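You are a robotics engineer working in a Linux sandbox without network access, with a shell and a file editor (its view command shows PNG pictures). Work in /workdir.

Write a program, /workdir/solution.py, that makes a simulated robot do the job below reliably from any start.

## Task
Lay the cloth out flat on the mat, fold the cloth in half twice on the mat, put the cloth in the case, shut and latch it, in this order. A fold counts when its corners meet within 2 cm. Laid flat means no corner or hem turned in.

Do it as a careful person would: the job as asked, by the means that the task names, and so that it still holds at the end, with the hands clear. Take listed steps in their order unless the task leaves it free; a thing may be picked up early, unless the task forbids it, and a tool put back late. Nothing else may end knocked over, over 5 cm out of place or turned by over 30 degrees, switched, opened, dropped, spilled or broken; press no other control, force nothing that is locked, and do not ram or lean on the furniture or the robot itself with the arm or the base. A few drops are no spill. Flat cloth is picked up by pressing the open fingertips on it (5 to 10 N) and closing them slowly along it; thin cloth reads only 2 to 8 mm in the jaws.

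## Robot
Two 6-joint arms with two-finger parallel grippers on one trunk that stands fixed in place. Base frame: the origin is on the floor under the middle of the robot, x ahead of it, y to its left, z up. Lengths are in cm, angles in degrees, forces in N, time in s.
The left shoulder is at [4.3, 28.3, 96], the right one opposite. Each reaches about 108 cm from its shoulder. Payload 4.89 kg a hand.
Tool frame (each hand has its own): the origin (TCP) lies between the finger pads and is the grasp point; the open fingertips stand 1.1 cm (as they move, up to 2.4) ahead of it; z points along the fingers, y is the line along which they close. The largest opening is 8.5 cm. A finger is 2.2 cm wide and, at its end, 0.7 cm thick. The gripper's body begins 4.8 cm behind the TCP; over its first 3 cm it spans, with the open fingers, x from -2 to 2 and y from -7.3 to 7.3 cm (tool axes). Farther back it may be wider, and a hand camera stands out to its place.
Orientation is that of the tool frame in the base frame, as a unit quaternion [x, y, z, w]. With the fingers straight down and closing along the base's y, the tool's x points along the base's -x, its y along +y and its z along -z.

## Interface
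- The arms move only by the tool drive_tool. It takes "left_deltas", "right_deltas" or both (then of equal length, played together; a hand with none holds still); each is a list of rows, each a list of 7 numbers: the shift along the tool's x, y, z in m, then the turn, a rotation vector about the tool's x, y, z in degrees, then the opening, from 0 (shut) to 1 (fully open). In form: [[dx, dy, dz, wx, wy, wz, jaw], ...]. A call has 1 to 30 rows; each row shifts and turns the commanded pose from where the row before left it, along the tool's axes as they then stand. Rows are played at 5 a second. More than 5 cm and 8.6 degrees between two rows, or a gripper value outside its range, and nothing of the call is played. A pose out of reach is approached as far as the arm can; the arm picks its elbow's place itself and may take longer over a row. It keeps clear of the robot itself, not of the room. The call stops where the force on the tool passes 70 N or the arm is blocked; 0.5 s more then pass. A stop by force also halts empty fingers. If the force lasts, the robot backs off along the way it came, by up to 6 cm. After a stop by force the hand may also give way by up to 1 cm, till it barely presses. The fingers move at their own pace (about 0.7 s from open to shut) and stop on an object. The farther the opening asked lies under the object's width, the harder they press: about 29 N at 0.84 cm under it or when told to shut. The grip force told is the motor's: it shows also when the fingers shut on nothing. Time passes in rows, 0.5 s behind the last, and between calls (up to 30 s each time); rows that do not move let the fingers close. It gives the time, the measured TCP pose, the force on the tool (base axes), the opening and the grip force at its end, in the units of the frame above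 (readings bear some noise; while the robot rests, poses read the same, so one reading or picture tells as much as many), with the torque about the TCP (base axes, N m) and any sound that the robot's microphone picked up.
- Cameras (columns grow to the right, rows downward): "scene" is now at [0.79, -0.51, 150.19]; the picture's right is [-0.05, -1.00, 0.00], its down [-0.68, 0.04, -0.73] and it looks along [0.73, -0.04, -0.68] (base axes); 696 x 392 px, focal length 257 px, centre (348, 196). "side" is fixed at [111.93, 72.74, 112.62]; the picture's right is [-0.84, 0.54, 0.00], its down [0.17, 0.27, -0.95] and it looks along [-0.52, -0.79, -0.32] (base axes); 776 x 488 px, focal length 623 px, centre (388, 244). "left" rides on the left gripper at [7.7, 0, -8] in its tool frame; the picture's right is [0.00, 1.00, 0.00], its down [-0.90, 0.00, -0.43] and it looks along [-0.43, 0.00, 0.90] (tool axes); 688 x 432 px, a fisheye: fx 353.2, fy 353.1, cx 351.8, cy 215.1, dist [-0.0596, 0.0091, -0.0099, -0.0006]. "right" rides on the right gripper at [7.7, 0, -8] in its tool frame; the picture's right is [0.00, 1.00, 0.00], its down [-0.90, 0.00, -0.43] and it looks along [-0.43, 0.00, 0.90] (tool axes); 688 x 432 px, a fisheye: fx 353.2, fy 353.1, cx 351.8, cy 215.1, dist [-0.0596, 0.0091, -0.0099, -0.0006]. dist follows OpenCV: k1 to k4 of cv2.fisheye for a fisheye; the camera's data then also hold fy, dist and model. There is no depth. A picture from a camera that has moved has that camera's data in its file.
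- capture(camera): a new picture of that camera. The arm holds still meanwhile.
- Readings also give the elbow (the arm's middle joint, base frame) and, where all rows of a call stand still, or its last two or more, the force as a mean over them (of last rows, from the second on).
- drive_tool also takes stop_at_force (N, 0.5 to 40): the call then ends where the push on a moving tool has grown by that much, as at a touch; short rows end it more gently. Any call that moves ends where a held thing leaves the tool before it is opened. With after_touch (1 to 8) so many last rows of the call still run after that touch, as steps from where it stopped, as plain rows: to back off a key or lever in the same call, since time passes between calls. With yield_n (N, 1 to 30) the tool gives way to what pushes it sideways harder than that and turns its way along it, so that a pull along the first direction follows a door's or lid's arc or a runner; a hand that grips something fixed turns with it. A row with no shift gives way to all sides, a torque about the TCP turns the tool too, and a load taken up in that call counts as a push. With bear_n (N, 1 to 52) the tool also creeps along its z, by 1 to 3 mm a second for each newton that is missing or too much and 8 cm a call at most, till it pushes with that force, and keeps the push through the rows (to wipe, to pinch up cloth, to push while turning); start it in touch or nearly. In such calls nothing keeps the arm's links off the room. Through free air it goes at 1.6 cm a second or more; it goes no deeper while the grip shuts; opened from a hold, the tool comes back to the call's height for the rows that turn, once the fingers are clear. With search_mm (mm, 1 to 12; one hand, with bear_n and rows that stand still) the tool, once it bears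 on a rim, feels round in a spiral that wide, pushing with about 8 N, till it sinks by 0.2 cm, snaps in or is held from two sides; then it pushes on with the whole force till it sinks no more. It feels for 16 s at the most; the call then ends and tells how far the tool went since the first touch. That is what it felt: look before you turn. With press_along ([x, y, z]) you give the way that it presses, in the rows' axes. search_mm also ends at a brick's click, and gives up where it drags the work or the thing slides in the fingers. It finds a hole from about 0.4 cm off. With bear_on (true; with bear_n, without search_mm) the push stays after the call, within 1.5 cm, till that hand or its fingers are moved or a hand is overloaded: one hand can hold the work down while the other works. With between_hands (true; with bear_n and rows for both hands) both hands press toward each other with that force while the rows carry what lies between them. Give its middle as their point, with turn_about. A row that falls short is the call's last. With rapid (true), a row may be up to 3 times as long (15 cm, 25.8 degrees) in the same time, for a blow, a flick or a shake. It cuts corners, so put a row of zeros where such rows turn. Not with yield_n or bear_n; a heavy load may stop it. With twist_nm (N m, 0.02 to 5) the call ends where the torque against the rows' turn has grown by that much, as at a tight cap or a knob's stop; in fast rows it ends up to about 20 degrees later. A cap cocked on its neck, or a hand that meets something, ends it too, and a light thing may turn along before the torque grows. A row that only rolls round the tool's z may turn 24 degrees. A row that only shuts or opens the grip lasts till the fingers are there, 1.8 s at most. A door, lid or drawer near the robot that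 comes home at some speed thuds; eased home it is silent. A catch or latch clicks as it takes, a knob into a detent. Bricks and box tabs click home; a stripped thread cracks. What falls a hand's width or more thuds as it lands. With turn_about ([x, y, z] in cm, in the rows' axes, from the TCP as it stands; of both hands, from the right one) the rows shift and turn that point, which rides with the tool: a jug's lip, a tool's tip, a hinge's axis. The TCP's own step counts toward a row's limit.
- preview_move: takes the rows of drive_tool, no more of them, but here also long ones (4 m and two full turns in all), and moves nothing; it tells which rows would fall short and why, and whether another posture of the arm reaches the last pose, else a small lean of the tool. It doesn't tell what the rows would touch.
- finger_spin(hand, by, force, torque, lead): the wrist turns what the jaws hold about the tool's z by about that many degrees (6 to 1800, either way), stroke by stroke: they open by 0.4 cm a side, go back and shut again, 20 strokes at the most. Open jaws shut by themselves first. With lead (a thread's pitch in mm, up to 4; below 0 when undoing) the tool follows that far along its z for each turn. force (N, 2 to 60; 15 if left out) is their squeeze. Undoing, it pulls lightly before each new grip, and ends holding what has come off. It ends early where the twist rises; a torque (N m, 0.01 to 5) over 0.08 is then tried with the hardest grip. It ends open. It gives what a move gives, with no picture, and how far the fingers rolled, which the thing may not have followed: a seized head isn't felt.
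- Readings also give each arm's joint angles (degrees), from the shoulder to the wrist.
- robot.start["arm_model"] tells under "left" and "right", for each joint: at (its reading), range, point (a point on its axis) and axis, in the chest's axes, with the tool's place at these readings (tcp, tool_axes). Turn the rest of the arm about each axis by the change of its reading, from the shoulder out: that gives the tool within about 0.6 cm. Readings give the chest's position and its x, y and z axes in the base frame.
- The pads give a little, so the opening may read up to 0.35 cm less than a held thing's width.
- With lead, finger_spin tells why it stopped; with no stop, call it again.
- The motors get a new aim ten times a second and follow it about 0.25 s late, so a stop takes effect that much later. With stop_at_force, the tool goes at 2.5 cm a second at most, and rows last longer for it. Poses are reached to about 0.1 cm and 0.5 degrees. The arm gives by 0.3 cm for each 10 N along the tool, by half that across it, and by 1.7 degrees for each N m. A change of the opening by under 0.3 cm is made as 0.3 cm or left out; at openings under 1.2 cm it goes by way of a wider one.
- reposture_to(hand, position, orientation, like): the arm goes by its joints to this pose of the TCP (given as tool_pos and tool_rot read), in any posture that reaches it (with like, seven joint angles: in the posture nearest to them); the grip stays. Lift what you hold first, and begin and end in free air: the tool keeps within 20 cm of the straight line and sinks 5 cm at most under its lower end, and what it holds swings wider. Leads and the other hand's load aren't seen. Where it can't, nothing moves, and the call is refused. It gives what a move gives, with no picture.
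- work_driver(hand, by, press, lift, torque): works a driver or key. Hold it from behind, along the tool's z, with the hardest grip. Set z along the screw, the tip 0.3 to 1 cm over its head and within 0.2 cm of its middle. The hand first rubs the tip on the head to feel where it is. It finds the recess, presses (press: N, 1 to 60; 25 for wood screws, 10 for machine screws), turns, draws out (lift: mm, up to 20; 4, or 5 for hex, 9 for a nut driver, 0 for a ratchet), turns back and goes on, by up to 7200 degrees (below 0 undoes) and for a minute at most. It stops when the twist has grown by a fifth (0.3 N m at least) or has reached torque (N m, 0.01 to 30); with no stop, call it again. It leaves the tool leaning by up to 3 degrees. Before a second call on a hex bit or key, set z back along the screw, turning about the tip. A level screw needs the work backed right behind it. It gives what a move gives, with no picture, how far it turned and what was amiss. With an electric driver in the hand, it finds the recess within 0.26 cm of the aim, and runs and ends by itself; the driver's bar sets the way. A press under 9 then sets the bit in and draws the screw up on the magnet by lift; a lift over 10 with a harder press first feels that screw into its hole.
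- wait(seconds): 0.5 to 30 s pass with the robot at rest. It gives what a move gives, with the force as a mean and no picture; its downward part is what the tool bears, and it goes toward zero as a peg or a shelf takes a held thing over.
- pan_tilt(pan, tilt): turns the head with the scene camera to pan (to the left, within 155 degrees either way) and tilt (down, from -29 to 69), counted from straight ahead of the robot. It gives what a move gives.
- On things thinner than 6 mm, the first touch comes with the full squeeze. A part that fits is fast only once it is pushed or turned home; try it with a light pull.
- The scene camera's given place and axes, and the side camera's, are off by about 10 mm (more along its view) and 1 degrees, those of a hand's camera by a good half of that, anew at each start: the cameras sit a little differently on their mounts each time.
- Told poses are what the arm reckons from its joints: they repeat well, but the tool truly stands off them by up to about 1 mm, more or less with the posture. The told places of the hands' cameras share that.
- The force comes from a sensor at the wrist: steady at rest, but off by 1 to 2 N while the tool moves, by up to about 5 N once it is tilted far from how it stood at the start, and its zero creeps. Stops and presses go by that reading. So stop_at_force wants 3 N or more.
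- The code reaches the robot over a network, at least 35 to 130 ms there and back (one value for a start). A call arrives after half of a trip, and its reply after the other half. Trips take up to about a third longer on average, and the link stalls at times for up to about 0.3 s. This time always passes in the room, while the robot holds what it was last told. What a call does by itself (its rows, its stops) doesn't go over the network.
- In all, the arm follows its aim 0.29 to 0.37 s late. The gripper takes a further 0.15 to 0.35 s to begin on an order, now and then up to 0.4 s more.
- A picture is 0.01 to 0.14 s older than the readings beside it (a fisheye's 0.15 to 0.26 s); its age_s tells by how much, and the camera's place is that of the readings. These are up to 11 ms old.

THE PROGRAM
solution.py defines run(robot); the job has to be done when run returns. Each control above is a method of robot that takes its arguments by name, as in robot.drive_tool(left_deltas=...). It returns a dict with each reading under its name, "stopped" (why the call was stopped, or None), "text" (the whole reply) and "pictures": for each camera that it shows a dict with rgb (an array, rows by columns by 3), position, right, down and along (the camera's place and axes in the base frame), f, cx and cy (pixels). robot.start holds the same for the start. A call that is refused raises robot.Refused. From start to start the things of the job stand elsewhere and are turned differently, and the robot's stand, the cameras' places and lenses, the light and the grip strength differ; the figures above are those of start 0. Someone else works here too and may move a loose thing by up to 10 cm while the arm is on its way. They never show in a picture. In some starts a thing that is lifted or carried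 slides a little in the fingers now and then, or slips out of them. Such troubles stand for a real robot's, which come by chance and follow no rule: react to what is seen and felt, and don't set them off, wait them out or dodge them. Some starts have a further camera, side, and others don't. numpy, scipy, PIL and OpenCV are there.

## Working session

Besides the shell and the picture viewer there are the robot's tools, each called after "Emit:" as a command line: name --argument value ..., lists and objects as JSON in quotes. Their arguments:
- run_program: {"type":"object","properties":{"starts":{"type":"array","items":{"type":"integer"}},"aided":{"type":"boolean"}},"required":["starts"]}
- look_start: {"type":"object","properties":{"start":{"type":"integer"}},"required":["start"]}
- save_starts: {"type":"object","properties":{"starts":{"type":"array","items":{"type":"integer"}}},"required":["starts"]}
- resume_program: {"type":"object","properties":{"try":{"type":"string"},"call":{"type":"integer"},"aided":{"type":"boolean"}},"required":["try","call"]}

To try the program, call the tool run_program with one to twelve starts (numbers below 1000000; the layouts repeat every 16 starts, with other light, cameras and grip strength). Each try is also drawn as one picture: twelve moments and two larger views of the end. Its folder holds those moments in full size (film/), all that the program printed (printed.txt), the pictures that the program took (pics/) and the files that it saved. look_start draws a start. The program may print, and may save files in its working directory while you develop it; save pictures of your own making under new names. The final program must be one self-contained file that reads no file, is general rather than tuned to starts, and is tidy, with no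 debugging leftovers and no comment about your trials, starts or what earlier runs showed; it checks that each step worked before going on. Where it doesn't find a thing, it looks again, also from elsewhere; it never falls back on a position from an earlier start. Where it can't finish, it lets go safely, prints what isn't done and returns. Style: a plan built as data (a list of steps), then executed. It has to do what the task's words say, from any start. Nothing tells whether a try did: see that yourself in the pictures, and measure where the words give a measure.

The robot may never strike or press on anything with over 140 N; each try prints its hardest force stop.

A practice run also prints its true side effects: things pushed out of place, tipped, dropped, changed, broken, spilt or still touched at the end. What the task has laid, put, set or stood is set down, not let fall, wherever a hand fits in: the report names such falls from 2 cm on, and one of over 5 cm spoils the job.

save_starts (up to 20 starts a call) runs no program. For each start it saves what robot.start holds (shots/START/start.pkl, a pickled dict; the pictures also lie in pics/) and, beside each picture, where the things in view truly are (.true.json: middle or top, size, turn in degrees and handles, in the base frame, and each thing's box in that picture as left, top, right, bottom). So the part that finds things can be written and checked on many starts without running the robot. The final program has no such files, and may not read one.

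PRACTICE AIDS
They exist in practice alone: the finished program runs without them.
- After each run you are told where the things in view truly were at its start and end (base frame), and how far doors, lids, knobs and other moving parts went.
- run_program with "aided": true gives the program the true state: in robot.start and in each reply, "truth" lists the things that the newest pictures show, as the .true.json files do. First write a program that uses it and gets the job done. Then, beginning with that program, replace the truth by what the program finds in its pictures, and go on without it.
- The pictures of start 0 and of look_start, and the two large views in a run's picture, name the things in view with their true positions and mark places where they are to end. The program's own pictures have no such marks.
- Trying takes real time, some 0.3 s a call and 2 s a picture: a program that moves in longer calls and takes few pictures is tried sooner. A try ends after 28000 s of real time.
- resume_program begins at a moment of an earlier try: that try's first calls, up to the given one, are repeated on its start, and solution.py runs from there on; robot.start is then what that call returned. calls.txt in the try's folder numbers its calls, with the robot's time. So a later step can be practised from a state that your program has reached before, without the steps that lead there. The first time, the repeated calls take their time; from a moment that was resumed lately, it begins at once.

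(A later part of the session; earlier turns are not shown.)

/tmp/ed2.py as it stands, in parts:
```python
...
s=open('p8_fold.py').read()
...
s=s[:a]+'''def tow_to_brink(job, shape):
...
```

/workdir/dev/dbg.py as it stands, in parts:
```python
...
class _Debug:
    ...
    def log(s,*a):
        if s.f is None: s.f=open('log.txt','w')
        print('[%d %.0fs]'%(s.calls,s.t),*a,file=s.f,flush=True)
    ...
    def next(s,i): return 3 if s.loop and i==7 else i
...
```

```bash
cd /workdir; cat > /tmp/an14.py <<'E'
import re,sys,glob,numpy as np
from ast import literal_eval as L
np.set_printoptions(precision=1,suppress=True,floatmode='fixed',sign=' ')
for run in sys.argv[1].split(','):
  for d in sorted(glob.glob('runs/'+run+'_*')):
    Ls=open(d+'/log.txt').read().split('\n')
    for i,l in enumerate(Ls):
        m=re.search(r'TRUE cloth look (\[\[.*?\]\]) top (\S+) .*open (\S+)',l)
        if m: K=np.array(L(m[1])); op=float(m[3]); top=m[2]
        m=re.search(r'saved (d\d+)_look',l)
        if m: pic=m[1]
        m=re.search(r'flat\? (\[.*?\]) (\[.*?\]) gaps (\[.*?\]) hem (\S+) over (\S+)',l)
        if m and op>=0.96:
            f=lambda s:np.array(s.strip('[]').split(),float)
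            c=K.mean(0); o=[np.argmax((K-c)[:,:2]@w) for w in((-1,1),(1,1),(1,-1),(-1,-1))]; Q=K[o]
            ts=np.linalg.norm(Q-np.roll(Q,-1,0),axis=1)
            nx=next((x for x in Ls[i+1:] if 'CHOOSE' in x or 'STEP' in x),'')
            print(run,d[-2:],pic,'OK ' if 'STEP' in nx else 'no ','op',op,'ptp %.1f dg %.1f'%(np.ptp(f(m[1])),np.ptp(f(m[2]))),'gaps',f(m[3]),'hem',m[4],'ov',m[5],'| z',Q[:,2]-74.3,'sides',ts)
E
python3 /tmp/an14.py 096,097
```

```text
096 48 d018 OK  op 0.99 ptp 0.3 dg 0.9 gaps [ 0.3  0.5  0.5  0.1] hem 0.43 ov -1.8 | z [ 0.2  0.8  0.0  0.0] sides [ 26.8  26.6  27.5  27.1]
096 50 d042 no  op 0.97 ptp 0.9 dg 2.0 gaps [ 0.6  0.3  0.5  0.2] hem 1.48 ov 4.9 | z [-0.1  0.0  2.4  0.5] sides [ 27.0  25.9  26.5  26.8]
096 50 d047 OK  op 0.96 ptp 0.9 dg 0.2 gaps [ 0.4  0.7  0.0  0.3] hem 0.6 ov -2.3 | z [ 0.0  0.0  1.3  0.7] sides [ 27.6  26.9  27.1  26.7]
096 53 d025 OK  op 0.98 ptp 0.4 dg 0.1 gaps [ 0.5  0.1  0.8  0.0] hem 0.59 ov -2.1 | z [ 0.0  0.1  0.0  0.2] sides [ 27.1  26.8  27.2  26.9]
096 55 d022 OK  op 1.0 ptp 0.6 dg 1.1 gaps [ 0.1  0.2  0.3  0.1] hem 0.27 ov -1.7 | z [ 0.0  0.6  0.0  0.0] sides [ 27.7  27.2  27.8  27.3]
096 56 d020 no  op 0.99 ptp 0.4 dg 0.1 gaps [ 0.1  0.3  1.0  0.1] hem 0.77 ov -2.0 | z [ 0.1  0.0  0.0  0.5] sides [ 27.9  27.3  27.4  27.3]
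096 56 d021 OK  op 0.99 ptp 0.4 dg 0.1 gaps [ 0.1  0.5  0.3  0.1] hem 0.36 ov -2.0 | z [ 0.1  0.0  0.0  0.4] sides [ 27.9  27.7  27.7  27.3]
096 58 d019 OK  op 1.0 ptp 0.2 dg 0.4 gaps [ 0.3  0.6  0.2  0.1] hem 0.52 ov -1.7 | z [ 0.0  0.0  0.0  0.3] sides [ 27.3  27.1  27.6  27.0]
096 58 d057 no  op 1.0 ptp 0.7 dg 0.1 gaps [ 0.2  0.6  0.2  0.3] hem 0.71 ov -1.9 | z [ 0.0  0.0  0.0  0.1] sides [ 27.7  27.5  27.8  26.7]
096 58 d062 OK  op 1.0 ptp 0.7 dg 0.0 gaps [ 0.1  0.4  0.3  0.2] hem 0.59 ov -1.6 | z [ 0.0  0.0  0.0  0.2] sides [ 27.6  27.6  27.8  26.8]
096 59 d016 no  op 0.97 ptp 2.1 dg 1.0 gaps [ 0.1  0.6  0.4  0.6] hem 1.14 ov -1.9 | z [ 1.8  0.0  0.0  0.1] sides [ 26.6  27.8  27.7  26.1]
096 59 d023 no  op 0.97 ptp 2.1 dg 1.1 gaps [ 0.2  0.4  0.5  0.3] hem 1.53 ov -1.6 | z [ 1.3  0.0  0.0  0.0] sides [ 27.1  27.7  27.8  25.7]
096 59 d030 no  op 1.0 ptp 0.6 dg 0.8 gaps [ 0.2  0.4  0.1  0.1] hem 0.32 ov 7.6 | z [-0.2 -0.2  0.0  0.0] sides [ 27.7  27.5  27.8  27.6]
096 59 d037 no  op 1.0 ptp 1.1 dg 1.0 gaps [ 0.0  0.6  0.1  0.2] hem 0.74 ov -1.8 | z [ 0.0  0.0  0.0  0.1] sides [ 27.7  27.6  27.7  26.7]
096 59 d044 OK  op 1.0 ptp 0.8 dg 0.4 gaps [ 0.2  0.7  0.1  0.1] hem 0.46 ov -2.2 | z [ 0.0  0.0  0.0  0.0] sides [ 27.7  27.7  27.8  27.3]
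096 60 d030 no  op 0.97 ptp 1.4 dg 1.5 gaps [ 0.2  0.4  0.5  0.1] hem 1.28 ov -2.2 | z [ 0.0  0.0  0.0  1.2] sides [ 27.8  27.2  27.5  26.0]
096 60 d037 no  op 0.99 ptp 0.9 dg 0.6 gaps [ 0.4  0.5  0.4  0.0] hem 0.72 ov -2.0 | z [ 0.0  0.0  0.0  1.0] sides [ 27.8  27.2  27.4  26.7]
096 60 d044 no  op 1.0 ptp 0.7 dg 0.0 gaps [ 0.4  0.2  0.1  0.7] hem 0.95 ov 0.8 | z [ 0.0  0.1  0.2 -0.1] sides [ 27.8  26.9  27.5  27.4]
096 60 d051 OK  op 1.0 ptp 0.7 dg 0.9 gaps [ 0.1  0.0  0.2  0.1] hem 0.41 ov -1.6 | z [ 0.2  0.2  0.0  0.0] sides [ 27.9  27.7  27.6  26.9]
096 61 d029 OK  op 1.0 ptp 0.5 dg 0.7 gaps [ 0.2  0.2  0.3  0.2] hem 0.44 ov -1.3 | z [ 1.1  0.0  0.0  0.0] sides [ 27.5  27.1  27.6  27.6]
096 61 d041 OK  op 0.99 ptp 0.6 dg 0.4 gaps [ 0.2  0.3  0.5  0.2] hem 0.51 ov -2.0 | z [ 0.3  0.0  0.0  0.0] sides [ 27.9  27.7  27.7  26.8]
096 63 d026 no  op 0.98 ptp 0.6 dg 0.2 gaps [ 0.0  1.1  0.4  0.4] hem 0.89 ov -2.0 | z [ 0.0  0.0  0.0  0.1] sides [ 27.1  26.2  27.4  26.3]
096 63 d027 no  op 0.99 ptp 0.3 dg 0.6 gaps [ 0.1  1.2  0.3  0.3] hem 0.96 ov -2.0 | z [ 0.0  0.0  0.0  0.1] sides [ 26.1  25.7  27.3  26.7]
096 63 d036 no  op 0.99 ptp 0.9 dg 0.7 gaps [ 0.2  1.0  0.3  0.3] hem 0.76 ov -2.4 | z [ 0.0  0.0  0.0  0.1] sides [ 27.2  26.9  27.4  26.5]
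096 63 d037 OK  op 1.0 ptp 0.6 dg 0.1 gaps [ 0.1  0.6  0.4  0.3] hem 0.56 ov -2.4 | z [ 0.0  0.0  0.0  0.1] sides [ 27.3  26.9  27.4  26.8]
097 65 d032 no  op 0.97 ptp 0.4 dg 1.4 gaps [ 0.1  0.6  0.8  0.2] hem 1.07 ov -1.6 | z [ 0.6  2.0  0.0  0.0] sides [ 27.1  25.6  27.6  26.5]
097 65 d037 no  op 0.97 ptp 0.5 dg 1.3 gaps [ 0.2  0.7  0.7  0.1] hem 0.76 ov -1.9 | z [ 0.6  2.0  0.0  0.0] sides [ 27.1  25.7  27.5  26.7]
097 65 d042 no  op 0.99 ptp 1.0 dg 1.1 gaps [ 1.6  0.5  0.3  0.8] hem 1.36 ov -1.3 | z [ 0.0  0.0  0.0  1.3] sides [ 25.7  27.1  27.3  24.6]
097 65 d043 no  op 0.98 ptp 1.4 dg 0.6 gaps [ 1.0  0.3  0.6  0.8] hem 0.9 ov -0.6 | z [ 0.0  0.0  0.0  1.2] sides [ 25.4  27.5  27.2  24.2]
097 65 d048 OK  op 0.99 ptp 0.8 dg 0.3 gaps [ 0.3  0.2  0.4  0.3] hem 0.39 ov -1.1 | z [ 0.5  0.9  0.0  0.0] sides [ 27.0  26.8  27.6  27.3]
097 66 d018 no  op 1.0 ptp 0.9 dg 0.7 gaps [ 1.3  0.3  0.3  0.2] hem 0.96 ov 6.4 | z [ 0.8 -0.2  0.5  0.0] sides [ 26.5  27.2  27.5  26.2]
097 66 d019 no  op 1.0 ptp 0.2 dg 0.4 gaps [ 0.8  0.2  0.3  0.1] hem 0.6 ov 7.0 | z [ 0.8 -0.2  0.5  0.0] sides [ 26.8  27.4  27.4  26.8]
097 66 d024 OK  op 1.0 ptp 0.3 dg 0.2 gaps [ 0.3  0.2  0.3  0.1] hem 0.31 ov -1.6 | z [ 0.7  0.0  0.5  0.0] sides [ 27.3  27.4  27.4  27.1]
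097 66 d065 OK  op 0.98 ptp 0.5 dg 0.8 gaps [ 0.3  0.5  0.9  0.1] hem 0.69 ov -1.4 | z [ 0.1  0.0  1.1  0.0] sides [ 27.4  25.9  25.8  26.8]
097 67 d017 no  op 0.99 ptp 0.7 dg 0.3 gaps [ 0.2  0.2  0.4  0.3] hem 0.79 ov -1.7 | z [ 0.3  0.0  0.6  0.3] sides [ 27.8  27.4  27.4  26.8]
097 67 d024 OK  op 0.99 ptp 0.4 dg 0.6 gaps [ 0.1  0.2  0.3  0.4] hem 0.35 ov -1.7 | z [ 0.0  0.0  0.6  0.3] sides [ 27.7  27.5  27.4  26.8]
097 68 d014 OK  op 0.98 ptp 0.4 dg 0.6 gaps [ 0.1  0.3  0.5  0.1] hem 0.34 ov -1.7 | z [ 0.2  0.8  0.0  0.0] sides [ 27.2  27.0  27.6  27.1]
097 68 d084 OK  op 0.98 ptp 1.0 dg 1.3 gaps [ 0.2  0.4  0.2  0.1] hem 0.58 ov -1.7 | z [ 0.0  1.9  0.0  0.4] sides [ 26.4  27.2  27.6  26.5]
097 69 d018 no  op 0.98 ptp 1.0 dg 0.2 gaps [ 0.1  1.9  0.8  0.5] hem 1.67 ov -1.6 | z [ 1.0  3.1  0.0  0.2] sides [ 25.1  24.4  27.1  26.9]
097 69 d019 no  op 1.0 ptp 0.6 dg 0.2 gaps [ 0.3  0.1  0.9  0.5] hem 0.7 ov -1.6 | z [ 0.5  0.4  0.0  0.2] sides [ 27.0  26.8  27.1  27.0]
097 69 d026 OK  op 1.0 ptp 0.8 dg 0.7 gaps [ 0.1  0.1  0.7  0.6] hem 0.54 ov -1.6 | z [ 0.0  1.1  0.0  0.2] sides [ 27.4  26.8  27.1  26.8]
097 69 d038 no  op 0.97 ptp 0.7 dg 1.3 gaps [ 0.5  0.2  0.8  0.5] hem 1.2 ov -1.7 | z [ 0.2  1.2  0.0  0.2] sides [ 27.3  27.0  27.0  26.3]
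097 69 d045 OK  op 0.99 ptp 0.8 dg 0.9 gaps [ 0.1  0.2  0.6  0.6] hem 0.66 ov -1.6 | z [ 0.0  1.3  0.0  0.2] sides [ 27.4  27.0  27.0  26.6]
097 69 d059 OK  op 0.99 ptp 0.4 dg 0.6 gaps [ 0.1  0.0  0.8  0.5] hem 0.65 ov -1.4 | z [ 0.0  1.4  0.0  0.3] sides [ 27.5  26.8  27.1  26.6]
097 69 d071 OK  op 1.0 ptp 0.8 dg 0.6 gaps [ 0.1  0.2  0.8  0.3] hem 0.6 ov -1.6 | z [ 0.0  1.1  0.0  0.3] sides [ 27.4  26.9  27.1  27.0]
097 70 d024 no  op 0.97 ptp 2.2 dg 0.0 gaps [ 0.1  0.4  0.7  0.3] hem 1.64 ov -1.3 | z [ 0.6  0.0  0.0  0.4] sides [ 27.7  27.7  27.6  25.1]
097 70 d031 no  op 1.0 ptp 0.8 dg 0.0 gaps [ 0.0  0.3  0.6  0.3] hem 0.84 ov -1.3 | z [ 0.4  0.0  0.0  0.4] sides [ 27.7  27.6  27.6  26.5]
097 70 d038 OK  op 1.0 ptp 0.4 dg 0.7 gaps [ 0.2  0.3  0.4  0.4] hem 0.37 ov -2.4 | z [ 0.0  0.0  0.0  0.1] sides [ 27.8  27.1  27.5  27.5]
097 70 d076 no  op 0.98 ptp 0.5 dg 0.4 gaps [ 0.2  0.4  1.0  0.1] hem 0.73 ov -1.9 | z [ 0.0  0.0  0.0  0.0] sides [ 27.7  26.8  27.1  27.1]
097 70 d077 OK  op 1.0 ptp 0.7 dg 0.1 gaps [ 0.2  0.4  0.6  0.0] hem 0.53 ov -1.9 | z [ 0.0  0.0  0.0  0.0] sides [ 27.7  27.3  27.7  27.2]
097 73 d029 no  op 0.97 ptp 1.2 dg 0.4 gaps [ 0.5  0.5  0.9  0.1] hem 1.48 ov -1.5 | z [ 0.4  0.0  0.0  0.1] sides [ 27.5  27.0  27.4  25.5]
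097 73 d036 no  op 0.99 ptp 0.7 dg 0.3 gaps [ 0.4  0.4  0.8  0.1] hem 1.02 ov -1.5 | z [ 0.4  0.0  0.0  0.3] sides [ 27.6  27.0  27.4  26.1]
097 73 d043 OK  op 1.0 ptp 0.4 dg 0.5 gaps [ 0.4  0.4  0.2  0.3] hem 0.51 ov -2.1 | z [ 0.0  0.0  0.1  0.0] sides [ 27.4  26.9  27.5  27.0]
097 73 d078 OK  op 0.98 ptp 0.8 dg 1.1 gaps [ 0.1  0.5  0.1  0.2] hem 0.65 ov -2.1 | z [ 0.0  0.0  0.5  0.3] sides [ 27.8  27.0  27.5  26.7]
097 74 d022 OK  op 0.99 ptp 0.9 dg 0.2 gaps [ 0.1  0.3  0.6  0.3] hem 0.68 ov -1.4 | z [ 0.0  0.4  0.0  0.0] sides [ 27.2  27.2  27.5  26.5]
097 74 d063 no  op 0.97 ptp 1.7 dg 0.1 gaps [ 0.5  0.7  0.7  0.0] hem 1.48 ov -1.3 | z [ 0.0  0.0  0.8  0.0] sides [ 27.7  26.4  27.2  25.9]
097 74 d068 OK  op 0.99 ptp 0.8 dg 0.5 gaps [ 0.3  0.5  0.5  0.1] hem 0.6 ov -1.5 | z [ 0.0  0.0  0.7  0.0] sides [ 27.7  26.4  27.2  26.8]
097 76 d039 no  op 0.98 ptp 0.8 dg 0.5 gaps [ 0.8  0.1  2.1  0.5] hem 1.59 ov 1.6 | z [ 0.0  1.2  1.2  0.0] sides [ 26.2  24.0  24.1  26.4]
097 76 d040 no  op 1.0 ptp 0.8 dg 0.0 gaps [ 0.9  0.0  0.4  0.5] hem 0.96 ov 1.6 | z [ 0.0  1.1  2.2  0.0] sides [ 26.3  26.4  26.5  26.6]
097 76 d047 no  op 1.0 ptp 0.8 dg 0.1 gaps [ 0.4  0.3  0.1  1.9] hem 1.36 ov 0.8 | z [ 0.0  0.3  0.4  0.0] sides [ 27.5  27.4  25.6  25.2]
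097 76 d048 no  op 0.99 ptp 1.1 dg 0.7 gaps [ 0.5  0.4  0.1  2.2] hem 1.52 ov 3.7 | z [-0.2  0.2  0.2  0.0] sides [ 27.3  27.5  24.3  24.4]
097 76 d053 no  op 1.0 ptp 0.8 dg 0.4 gaps [ 0.4  0.1  1.7  0.3] hem 1.46 ov 1.9 | z [ 0.0  0.1  1.1 -0.2] sides [ 27.3  25.2  24.6  27.4]
097 76 d054 no  op 1.0 ptp 0.5 dg 0.1 gaps [ 0.5  0.3  0.3  0.3] hem 0.75 ov 2.2 | z [ 0.0  0.0  2.2 -0.2] sides [ 27.3  26.8  26.4  27.6]
097 76 d061 OK  op 1.0 ptp 0.9 dg 0.5 gaps [ 0.3  0.4  0.1  0.1] hem 0.38 ov -1.7 | z [ 0.1  0.2  2.2  0.4] sides [ 27.5  26.8  26.6  27.2]
097 76 d071 OK  op 1.0 ptp 0.6 dg 0.9 gaps [ 0.1  0.5  0.3  0.3] hem 0.5 ov -1.7 | z [ 0.2  0.2  2.2  0.0] sides [ 27.4  26.7  26.7  27.5]
097 76 d081 OK  op 1.0 ptp 0.7 dg 0.7 gaps [ 0.1  0.5  0.4  0.1] hem 0.35 ov -1.8 | z [ 0.0  0.2  2.2  0.4] sides [ 27.5  26.8  26.6  27.4]
097 78 d019 no  op 0.98 ptp 0.8 dg 0.5 gaps [ 0.1  0.4  0.5  0.4] hem 0.82 ov -1.3 | z [ 0.0  0.9  0.0  0.2] sides [ 27.6  27.3  27.4  26.2]
097 78 d026 no  op 0.99 ptp 0.6 dg 0.3 gaps [ 0.1  0.3  0.6  0.3] hem 0.84 ov -1.3 | z [ 0.0  0.9  0.0  0.2] sides [ 27.7  27.3  27.4  26.5]
097 78 d033 OK  op 1.0 ptp 0.4 dg 0.5 gaps [ 0.2  0.1  0.5  0.4] hem 0.51 ov -2.2 | z [ 0.0  0.1  0.0  0.0] sides [ 27.6  27.0  27.4  27.3]
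097 78 d079 OK  op 0.99 ptp 0.5 dg 0.9 gaps [ 0.4  0.3  0.6  0.1] hem 0.59 ov -2.4 | z [ 0.0  1.2  0.0  0.0] sides [ 27.3  26.3  27.2  27.3]
097 79 d016 OK  op 1.0 ptp 0.5 dg 0.1 gaps [ 0.1  0.4  0.1  0.3] hem 0.49 ov -1.8 | z [ 0.0  0.0  0.0  0.0] sides [ 27.5  27.5  27.8  27.0]
097 79 d070 no  op 0.98 ptp 1.1 dg 1.9 gaps [ 1.0  0.8  0.5  0.2] hem 0.74 ov -2.1 | z [ 0.0  1.1  2.3  0.0] sides [ 25.9  25.6  26.4  26.0]
097 79 d071 no  op 0.98 ptp 1.1 dg 1.6 gaps [ 1.2  0.8  0.4  0.1] hem 0.85 ov -2.1 | z [ 0.0  1.0  2.3  0.0] sides [ 25.7  25.7  26.4  25.8]
```

```bash
cd /workdir; cat > /tmp/an15.py <<'E'
import re,sys,glob,numpy as np
from ast import literal_eval as L
np.set_printoptions(precision=1,suppress=True,floatmode='fixed',sign=' ')
f=lambda s:np.array(s.strip('[]').replace(',',' ').split(),float)
for run in sys.argv[1].split(','):
  for d in sorted(glob.glob('runs/'+run+'_*')):
    H=None; on=False
    for l in open(d+'/log.txt'):
        if 'STEP' in l: on='fold the cloth again' in l
        m=re.search(r'TRUE cloth (.*?) (\[\[.*?\]\])',l)
        if m:
            K=np.array(L(m[2])); t=m[1]
            if t=='pinched':
                left=np.argsort(-K[:,1])[:2]; right=np.argsort(-K[:,1])[2:]
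                H=left[np.argsort(K[left,0])]; F=right[np.argsort(K[right,0])]
            if on and t=='at brink': Kb=K
            if on and t=='face': print('\n'+run,d[-2:],'span %.1f'%(hp[0][1]-hp[1][1]),'inset@brink',hp[1][1]-Kb[H,1],'@face',hp[1][1]-K[H,1],end='')
            if on and t=='half laid': Kh=K
            if on and t=='over': Ko=K
            if on and t=='laid': print(' | endsW %.1f'%(ends[1]-ends[3]),'F-endR',Kh[F,1]-ends[3],'dF',K[F,1]-Kh[F,1],'inset@over',ho[1][1]-Ko[H,1],'hand-endR %.1f'%(ho[1][1]-ends[3]),'dH',K[H,1]-Ko[H,1],'v %.1f'%-(K[H,1].mean()-K[F,1].mean()),end='')
        if on:
            m=re.search(r'FACE .*\[array\((\[.*?\])\), array\((\[.*?\])\)\]',l)
            if m: hp=[f(m[1]),f(m[2])]
            m=re.search(r'\] hands \[array\((\[.*?\])\), array\((\[.*?\])\)\]',l)
            if m: ho=[f(m[1]),f(m[2])]
            m=re.search(r'\] ends (\[.*?\])',l)
            if m: ends=f(m[1])
E
python3 /tmp/an15.py 096,097
```

```text
096 48 span 10.5 inset@brink [ 1.8  1.2] @face [ 0.6  0.6] | endsW 13.4 F-endR [ 0.0  0.3] dF [ 0.0  0.0] inset@over [ 0.8  0.7] hand-endR 1.7 dH [-0.4 -0.2] v -0.5
096 53 span 9.3 inset@brink [ 1.2  1.4] @face [ 0.4  1.0] | endsW 13.3 F-endR [ 0.1  2.4] dF [-0.1 -0.6] inset@over [ 0.7  1.3] hand-endR 2.5 dH [-0.5 -0.4] v -0.2
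096 55 span 10.1 inset@brink [ 1.7  1.4] @face [ 1.6  1.3] | endsW 13.8 F-endR [ 0.3  0.5] dF [ 0.0 -0.1] inset@over [ 1.6  1.4] hand-endR 1.9 dH [-0.1 -0.2] v 0.0
096 56 span 10.3 inset@brink [ 1.6  1.3] @face [ 1.4  1.1] | endsW 13.8 F-endR [ 0.1 -0.1] dF [ 0.0  0.0] inset@over [ 1.4  1.1] hand-endR 1.8 dH [-0.1 -0.2] v -0.3
096 58 span 9.0 inset@brink [ 1.8  0.2] @face [ 1.4  0.5] | endsW 13.4 F-endR [-0.2 -0.1] dF [ 0.0 -0.1] inset@over [ 1.5  0.6] hand-endR 2.3 dH [ 0.2 -0.2] v -1.5
096 58 span 10.1 inset@brink [ 1.8  1.0] @face [ 1.8  1.5] | endsW 13.7 F-endR [-0.1 -0.2] dF [ 0.0  0.0] inset@over [ 1.9  1.6] hand-endR 1.9 dH [-0.1 -0.1] v -0.1
096 59 span 10.5 inset@brink [ 1.7  1.4] @face [ 1.0  1.0] | endsW 13.6 F-endR [-0.1  0.2] dF [ 0.0  0.0] inset@over [ 1.0  1.0] hand-endR 1.6 dH [-0.4 -0.3] v -0.2
096 60 span 9.9 inset@brink [ 2.1  1.8] @face [ 1.9  1.8] | endsW 13.5 F-endR [ 0.3 -0.1] dF [ 0.0  0.0] inset@over [ 1.9  1.8] hand-endR 1.7 dH [-0.2 -0.1] v 0.4
096 61 span 10.6 inset@brink [ 1.6  1.2] @face [ 1.3  1.0] | endsW 13.8 F-endR [ 0.2  0.2] dF [ 0.0  0.0] inset@over [ 1.4  1.0] hand-endR 1.7 dH [-0.2 -0.3] v -0.1
096 63 span 9.9 inset@brink [ 1.5  0.8] @face [ 2.0 -0.5] | endsW 14.5 F-endR [ 2.7 -0.0] dF [ 0.0 -0.1] inset@over [ 2.0 -0.4] hand-endR 2.4 dH [ 0.0 -0.5] v -0.0
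097 65 span 10.0 inset@brink [ 1.8  1.1] @face [ 1.3  0.4] | endsW 13.1 F-endR [-0.3 -0.0] dF [ 0.0 -0.1] inset@over [ 1.3  0.4] hand-endR 1.6 dH [-0.3 -0.1] v -0.8
097 66 span 10.2 inset@brink [ 1.5  1.6] @face [ 1.1  1.6] | endsW 13.9 F-endR [ 0.0  0.4] dF [ 0.0  0.0] inset@over [ 1.0  1.4] hand-endR 1.7 dH [ 0.0  0.0] v -0.3
097 66 span 10.4 inset@brink [ 1.5  1.3] @face [ 1.3  1.2] | endsW 13.9 F-endR [ 0.1  2.3] dF [ 0.0 -0.2] inset@over [ 1.3  1.2] hand-endR 1.7 dH [ 0.0  0.0] v 0.7
097 67 span 9.0 inset@brink [ 2.1  1.2] @face [ 1.9  1.1] | endsW 12.1 F-endR [-0.8  0.0] dF [ 0.0 -0.1] inset@over [ 1.9  1.1] hand-endR 1.4 dH [ 0.2  0.1] v -0.5
097 68 span 10.4 inset@brink [ 1.5  0.8] @face [ 1.3  0.6] | endsW 13.4 F-endR [-0.1 -0.0] dF [ 0.0  0.0] inset@over [ 1.3  0.7] hand-endR 1.6 dH [-0.3 -0.3] v -0.3
097 69 span 9.9 inset@brink [ 1.0 -0.6] @face [ 0.9 -0.9]
097 69 span 9.8 inset@brink [ 1.0 -0.6] @face [ 0.3 -0.6] | endsW 14.4 F-endR [ 0.2  3.5] dF [-0.3 -0.1] inset@over [ 0.5 -0.5] hand-endR 2.4 dH [-0.1  0.1] v -0.8
097 70 span 10.0 inset@brink [ 2.0  1.7] @face [ 1.9  1.5]
097 70 span 10.0 inset@brink [ 2.0  1.7] @face [ 1.9  1.4] | endsW 14.9 F-endR [ 3.6  0.0] dF [ 0.0  0.0] inset@over [ 1.8  1.5] hand-endR 2.6 dH [-0.1  0.0] v 0.9
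097 73 span 9.7 inset@brink [ 1.5  0.7] @face [ 1.4  0.6] | endsW 13.7 F-endR [ 0.2  0.0] dF [ 0.0  0.2] inset@over [ 1.3  0.6] hand-endR 1.9 dH [ 0.5  0.3] v -1.1
097 74 span 9.7 inset@brink [ 1.3  0.6] @face [ 1.1  0.4] | endsW 13.4 F-endR [-0.3 -0.1] dF [-0.1  0.0] inset@over [ 1.0  0.3] hand-endR 1.9 dH [-0.1 -0.3] v -1.2
097 74 span 10.6 inset@brink [ 1.6  0.8] @face [ 1.3  0.7] | endsW 13.9 F-endR [ 0.1  0.5] dF [-0.1 -0.2] inset@over [ 1.3  0.7] hand-endR 1.6 dH [-0.2 -0.2] v -0.2
097 78 span 10.1 inset@brink [ 1.6  1.6] @face [ 1.2  2.0] | endsW 13.4 F-endR [ 0.3  0.0] dF [ 0.0  0.1] inset@over [ 1.2  2.0] hand-endR 1.8 dH [-0.4  0.4] v 0.0
097 78 span 10.6 inset@brink [ 1.6  1.1] @face [ 1.4  1.0]
097 78 span 10.5 inset@brink [ 1.6  1.1] @face [ 0.9  0.6]
097 79 span 10.8 inset@brink [ 1.4  0.8] @face [ 1.2  0.6] | endsW 13.9 F-endR [ 0.3  0.1] dF [ 0.0  0.0] inset@over [ 1.2  0.8] hand-endR 1.6 dH [-0.2 -0.1] v -0.3
```

```bash
cd /workdir; diff runs/096_start48/solution.py runs/097_start65/solution.py | cut -c1-200; for r in 096_start55 096_start56 096_start60 097_start68 097_start73 097_start74; do grep -h "TRUE cloth \(half laid\|over\|laid\) \|\] ends \|\] hands \|\] held" runs/$r/log.txt | head -6 | cut -c1-170; done
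```

```text
246a247,248
>     loop=False
>     def next(s,i): return 3 if s.loop and i==7 else i
750a753
>         self.retries = 0       # setbacks since a step last succeeded
1014,1015c1017,1021
< def lies_folded(job, shape):
<     """Whether the silhouette is that of the square folded twice with its corners together."""
---
> def corner_spread(job, shape, index):
>     """How far apart the folded cloth's four corners are, which lie at the given corner of its silhouette.
> 
>     Layers that have shifted lengthen the sides that meet there, and blunt that corner.
>     """
1019,1020c1025,1029
<     return (-1.5 < excess.min() and excess.max() < 2.0 and shape.gaps(corners).max() < 1.5
<             and outside_hull(shape.contour, corners).max() < 1.3 and job.mat.overhang(shape.contour).max() < 0.5)
---
>     if np.abs(excess).max() > 2.5 or outside_hull(shape.contour, corners).max() > 1.3:
>         return np.inf
>     spread = 0.5 + 0.5 * (excess[index] + excess[index - 1]) + 1.3 * shape.gaps(corners)[index]
>     DBG.log("SPREAD", round(spread, 2), DBG.gaps())  #DBG
>     return spread
1178,1179c1187,1189
<     hands.go(at_brink(job, places, (4, -4.6, 5), (0.35, -4.6, 5)), 12)
<     hands.go(at_brink(job, places, (0.35, -2.4, 5), (1.1, -0.8, 5), (BRINK_GAP, -0.2, 5)), 4)
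---
>     wide = dict.fromkeys(places, 6.8)
>     hands.go(at_brink(job, places, (4, -4.0, 6.8), (0.35, -4.0, 6.8)), 12, wide)
>     hands.go(at_brink(job, places, (0.35, -2.4, 6.8), (1.1, -0.8, 6.8), (BRINK_GAP, -0.2, 6.8)), 4)
1181c1191
<     openings = 5.0 * np.maximum(np.linspace(1, -0.3, 7), 0)
---
>     openings = 6.8 * np.maximum(np.linspace(1, -0.25, 9), 0)
1188c1198
<     hands.go(at_brink(job, places, (BRINK_GAP, -0.6, 5), (2, -2.5, 5), (6, -2.5, 5)), 6, dict.fromkeys(places, 5.0))
---
>     hands.go(at_brink(job, places, (BRINK_GAP, -0.6, 6.8), (2, -2.5, 6.8), (6, -2.5, 6.8)), 6, wide)
1400c1410
<     along, offsets = unit(left - right), shape.contour - right
---
>     along, offsets = unit(left - right) * np.sign(left[1] - right[1]), shape.contour - right
1437c1447
<         elif hem is None:
---
>         elif hem is None or (job.retries > 1 and not done):
1465c1475
< TOW_LENGTH = 10.0              # from the towed corner to the point about which the folded cloth swings
---
> TOW_LENGTH = 11.0              # from the towed corner to the point about which the folded cloth swings
1467c1477
< TOW_BEYOND = 1.9               # how far over the table's edge the towing fingers go
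---
> TOW_BEYOND = 1.6               # how far over the table's edge the towing fingers go
1599,1600c1609,1610
<     if not lies_folded(job, job.shape):
<         raise Trouble("the folds are not true")
---
>     if corner_spread(job, job.shape, 3) > 1.6 or job.mat.overhang(job.shape.contour).max() > 0:
>         raise Trouble("the corners do not meet on the mat")
1623c1633
<     yaws, turn = np.linspace(grips["right"].yaw, mat.yaw + 135, 9, retstep=True)
---
>     yaws, turn = np.linspace(grips["right"].yaw, mat.yaw + 140, 9, retstep=True)
1629c1639
<     route.append(pose(mat.place(x - beyond, y + beyond), mat.z + 0.6, yaws[-1]))
---
>     route.append(pose(mat.place(x - beyond, y + beyond), mat.z + 0.6, mat.yaw + 136))
1642c1652
<     if not any(grip_overhang(job, places, 0.15) for _ in range(2)):
---
>     if not any(grip_overhang(job, places) for _ in range(2)):
1679,1682c1689,1694
<     case = job.case
<     job.travel({"right": job.view_pose(case.centre, 30, wrap(case.yaw - 180))}, {"right": FULL_OPENING})
<     shape = Shape(job, job.eyes.look("right"), Grid(case.centre, 30, 0.15), case.z + 1.0)
<     DBG.cloth("stowed"); DBG.top("stowed", shape.grid, case.z + 1, shape.views, [], [case.box_corners()[[0, 2, 6, 4]]]); DBG.log("in case", shape.area, side_lengths(shape.corners()), outside_hull(sh
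---
>     case, views = job.case, []
>     for turn in (180, 90):
>         job.travel({"right": job.view_pose(case.centre, 30, wrap(case.yaw - turn))}, {"right": FULL_OPENING})
>         views += job.eyes.look("right")
>     shape = Shape(job, views, Grid(case.centre, 30, 0.12), case.z + 0.6)
>     DBG.cloth("stowed"); DBG.store("stowed", job, views); DBG.top("stowed", shape.grid, case.z + .6, shape.views, [], [case.box_corners()[[0, 2, 6, 4]]])  #DBG
1684a1697,1698
>     if corner_spread(job, shape, 1) > 2.5:
>         raise Trouble("the cloth has come unfolded in the case")
1740a1755
>         job.home = job.home or job.case
1756d1770
<     job.home = job.home or job.case
1764c1778
<     move_case(job, job.home)
---
>     move_case(job, job.home or job.case)
1898c1912,1913
<             index += 1
---
>             index, job.retries = index + 1, 0
>             index = DBG.next(index)  #DBG
1902a1918
>             job.retries += 1
1918c1934
<     DBG.limit=1000
---
>     DBG.limit=1100; DBG.loop=True
[259 540s] TRUE cloth half laid [[78.3, -18.4, 85.9], [78.5, -18.7, 85.2], [67.6, -20.4, 74.3], [68.5, -20.2, 75.0]] top 85.9 d01,12,23,30,02,13=[ 0.8 15.5  1.2 14.8 15.9
[259 540s] ends [ 67.15  -6.9   68.25 -20.7 ] [array([78.65, -6.97, 83.56]), array([ 78.66, -17.09,  83.63])]
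[260 544s] TRUE cloth over [[68.4, -20.1, 76.9], [68.8, -20.4, 76.6], [67.6, -20.4, 74.3], [68.5, -20.2, 75.0]] top 77.4 d01,12,23,30,02,13=[0.6 2.6 1.2 1.9 2.7 1.6] open
[260 544s] hands [array([68.88, -8.65, 75.55]), array([ 69.96, -18.75,  75.53])]
[263 548s] TRUE cloth laid [[67.4, -20.3, 74.5], [68.2, -20.5, 75.2], [67.6, -20.4, 74.3], [67.8, -20.3, 74.5]] top 75.7 d01,12,23,30,02,13=[1.1 1.1 0.3 0.4 0.3 0.8] open
[263 548s] held [1.65 1.95] [1.79 2.91]
[251 487s] TRUE cloth half laid [[67.5, -11.8, 74.3], [78.2, -10.4, 85.5], [78.3, -10.6, 85.2], [67.4, -11.6, 74.3]] top 85.5 d01,12,23,30,02,13=[15.6  0.4 15.4  0.2 15.4
[251 487s] ends [ 66.79   2.06  67.39 -11.74] [array([78.49,  1.19, 83.65]), array([78.48, -9.25, 83.65])]
[252 491s] TRUE cloth over [[67.5, -11.8, 74.3], [68.0, -11.1, 76.7], [68.2, -11.4, 76.6], [67.4, -11.6, 74.3]] top 76.9 d01,12,23,30,02,13=[2.5 0.4 2.4 0.2 2.4 2.5] open
[252 491s] hands [array([68.73,  0.41, 75.61]), array([69.33, -9.96, 75.53])]
[255 495s] TRUE cloth laid [[67.5, -11.8, 74.3], [67.1, -11.3, 74.4], [67.5, -11.5, 74.4], [67.4, -11.6, 74.3]] top 75.9 d01,12,23,30,02,13=[0.6 0.4 0.2 0.2 0.3 0.4] open
[255 495s] held [1.95 2.05] [1.58 2.23]
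[415 844s] TRUE cloth half laid [[78.7, -4.9, 85.1], [68.3, -6.0, 74.3], [68.4, -6.4, 74.3], [78.6, -4.6, 85.4]] top 85.4 d01,12,23,30,02,13=[15.   0.4 15.2  0.4 15.  15.
[415 844s] ends [67.71  7.22 68.81 -6.28] [array([78.74,  7.13, 83.58]), array([78.85, -2.97, 83.64])]
[416 849s] TRUE cloth over [[68.8, -6.5, 76.8], [68.3, -6.0, 74.3], [68.3, -6.4, 74.3], [68.6, -6.4, 76.9]] top 77.1 d01,12,23,30,02,13=[2.6 0.4 2.6 0.2 2.6 2.6] open 0.2
[416 849s] hands [array([69.78,  5.67, 75.67]), array([69.91, -4.56, 75.76])]
[419 853s] TRUE cloth laid [[68.4, -6.7, 74.6], [68.3, -6.0, 74.3], [68.4, -6.4, 74.3], [68.1, -6.5, 74.5]] top 75.8 d01,12,23,30,02,13=[0.8 0.4 0.4 0.4 0.4 0.6] open 0.2
[419 853s] held [1.95 1.26] [2.25 3.22]
[203 410s] TRUE cloth half laid [[68.9, -12.1, 74.3], [78.4, -9.8, 85.8], [78.4, -10.5, 86.1], [69.2, -12.2, 74.3]] top 86.1 d01,12,23,30,02,13=[15.1  0.8 15.1  0.3 15.2 
[203 410s] ends [ 68.19   1.35  69.09 -12.05] [array([78.67,  1.25, 83.58]), array([78.79, -9.27, 83.61])]
[204 415s] TRUE cloth over [[68.9, -12.1, 74.3], [69.0, -11.2, 77.0], [68.7, -11.8, 77.3], [69.2, -12.1, 74.3]] top 77.3 d01,12,23,30,02,13=[2.8 0.7 3.1 0.3 3.  2.9] open
[204 415s] hands [array([70.1 ,  0.1 , 75.59]), array([ 70.7 , -10.5 ,  75.61])]
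[207 419s] TRUE cloth laid [[68.9, -12.1, 74.3], [68.3, -11.5, 74.4], [68.1, -12.1, 74.5], [69.2, -12.2, 74.3]] top 75.9 d01,12,23,30,02,13=[0.9 0.6 1.1 0.3 0.8 1.1] open
[207 419s] held [1.85 1.85] [2.82 3.68]
[381 826s] TRUE cloth half laid [[66.7, -8.9, 74.7], [66.7, -8.7, 74.3], [78.5, -10.3, 84.7], [78.4, -9.6, 84.9]] top 85.4 d01,12,23,30,02,13=[ 0.4 15.8  0.7 15.5 15.5 15
[381 826s] ends [67.21  4.76 66.51 -8.94] [array([78.62,  0.89, 83.61]), array([78.63, -8.94, 83.6 ])]
[382 831s] TRUE cloth over [[66.5, -8.8, 74.4], [66.7, -8.7, 74.3], [66.8, -8.3, 76.4], [66.8, -7.6, 76.4]] top 76.7 d01,12,23,30,02,13=[0.2 2.1 0.7 2.4 2.1 2.4] open 0.2
[382 831s] hands [array([68.36,  2.74, 75.56]), array([67.79, -7.02, 75.6 ])]
[385 835s] TRUE cloth laid [[65.9, -8.7, 74.3], [66.7, -8.7, 74.3], [65.5, -7.8, 74.7], [65.4, -7.3, 74.7]] top 76.0 d01,12,23,30,02,13=[0.8 1.6 0.5 1.5 1.1 2. ] open 0.2
[385 835s] held [1.35 1.25] [1.92 1.19]
[260 551s] TRUE cloth half laid [[83.5, -10.0, 85.4], [83.4, -9.3, 85.2], [72.9, -10.0, 74.6], [73.3, -10.2, 74.5]] top 85.4 d01,12,23,30,02,13=[ 0.7 14.9  0.5 14.9 15.1 
[260 551s] ends [72.99  3.47 73.09 -9.93] [array([83.61,  0.92, 83.55]), array([83.72, -8.97, 83.58])]
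[261 556s] TRUE cloth over [[72.8, -9.1, 76.8], [73.0, -8.4, 76.5], [72.8, -10.0, 74.3], [73.3, -10.3, 74.3]] top 76.8 d01,12,23,30,02,13=[0.8 2.7 0.6 2.8 2.7 2.9] open 0
[261 556s] hands [array([74.34,  1.58, 75.54]), array([74.23, -8.06, 75.56])]
[264 560s] TRUE cloth laid [[71.9, -9.2, 74.3], [72.1, -8.7, 74.4], [72.7, -10.0, 74.3], [73.2, -10.3, 74.3]] top 76.0 d01,12,23,30,02,13=[0.5 1.4 0.6 1.7 1.1 1.9] open 0
[264 560s] held [1.36 1.16] [2.67 2.65]
```

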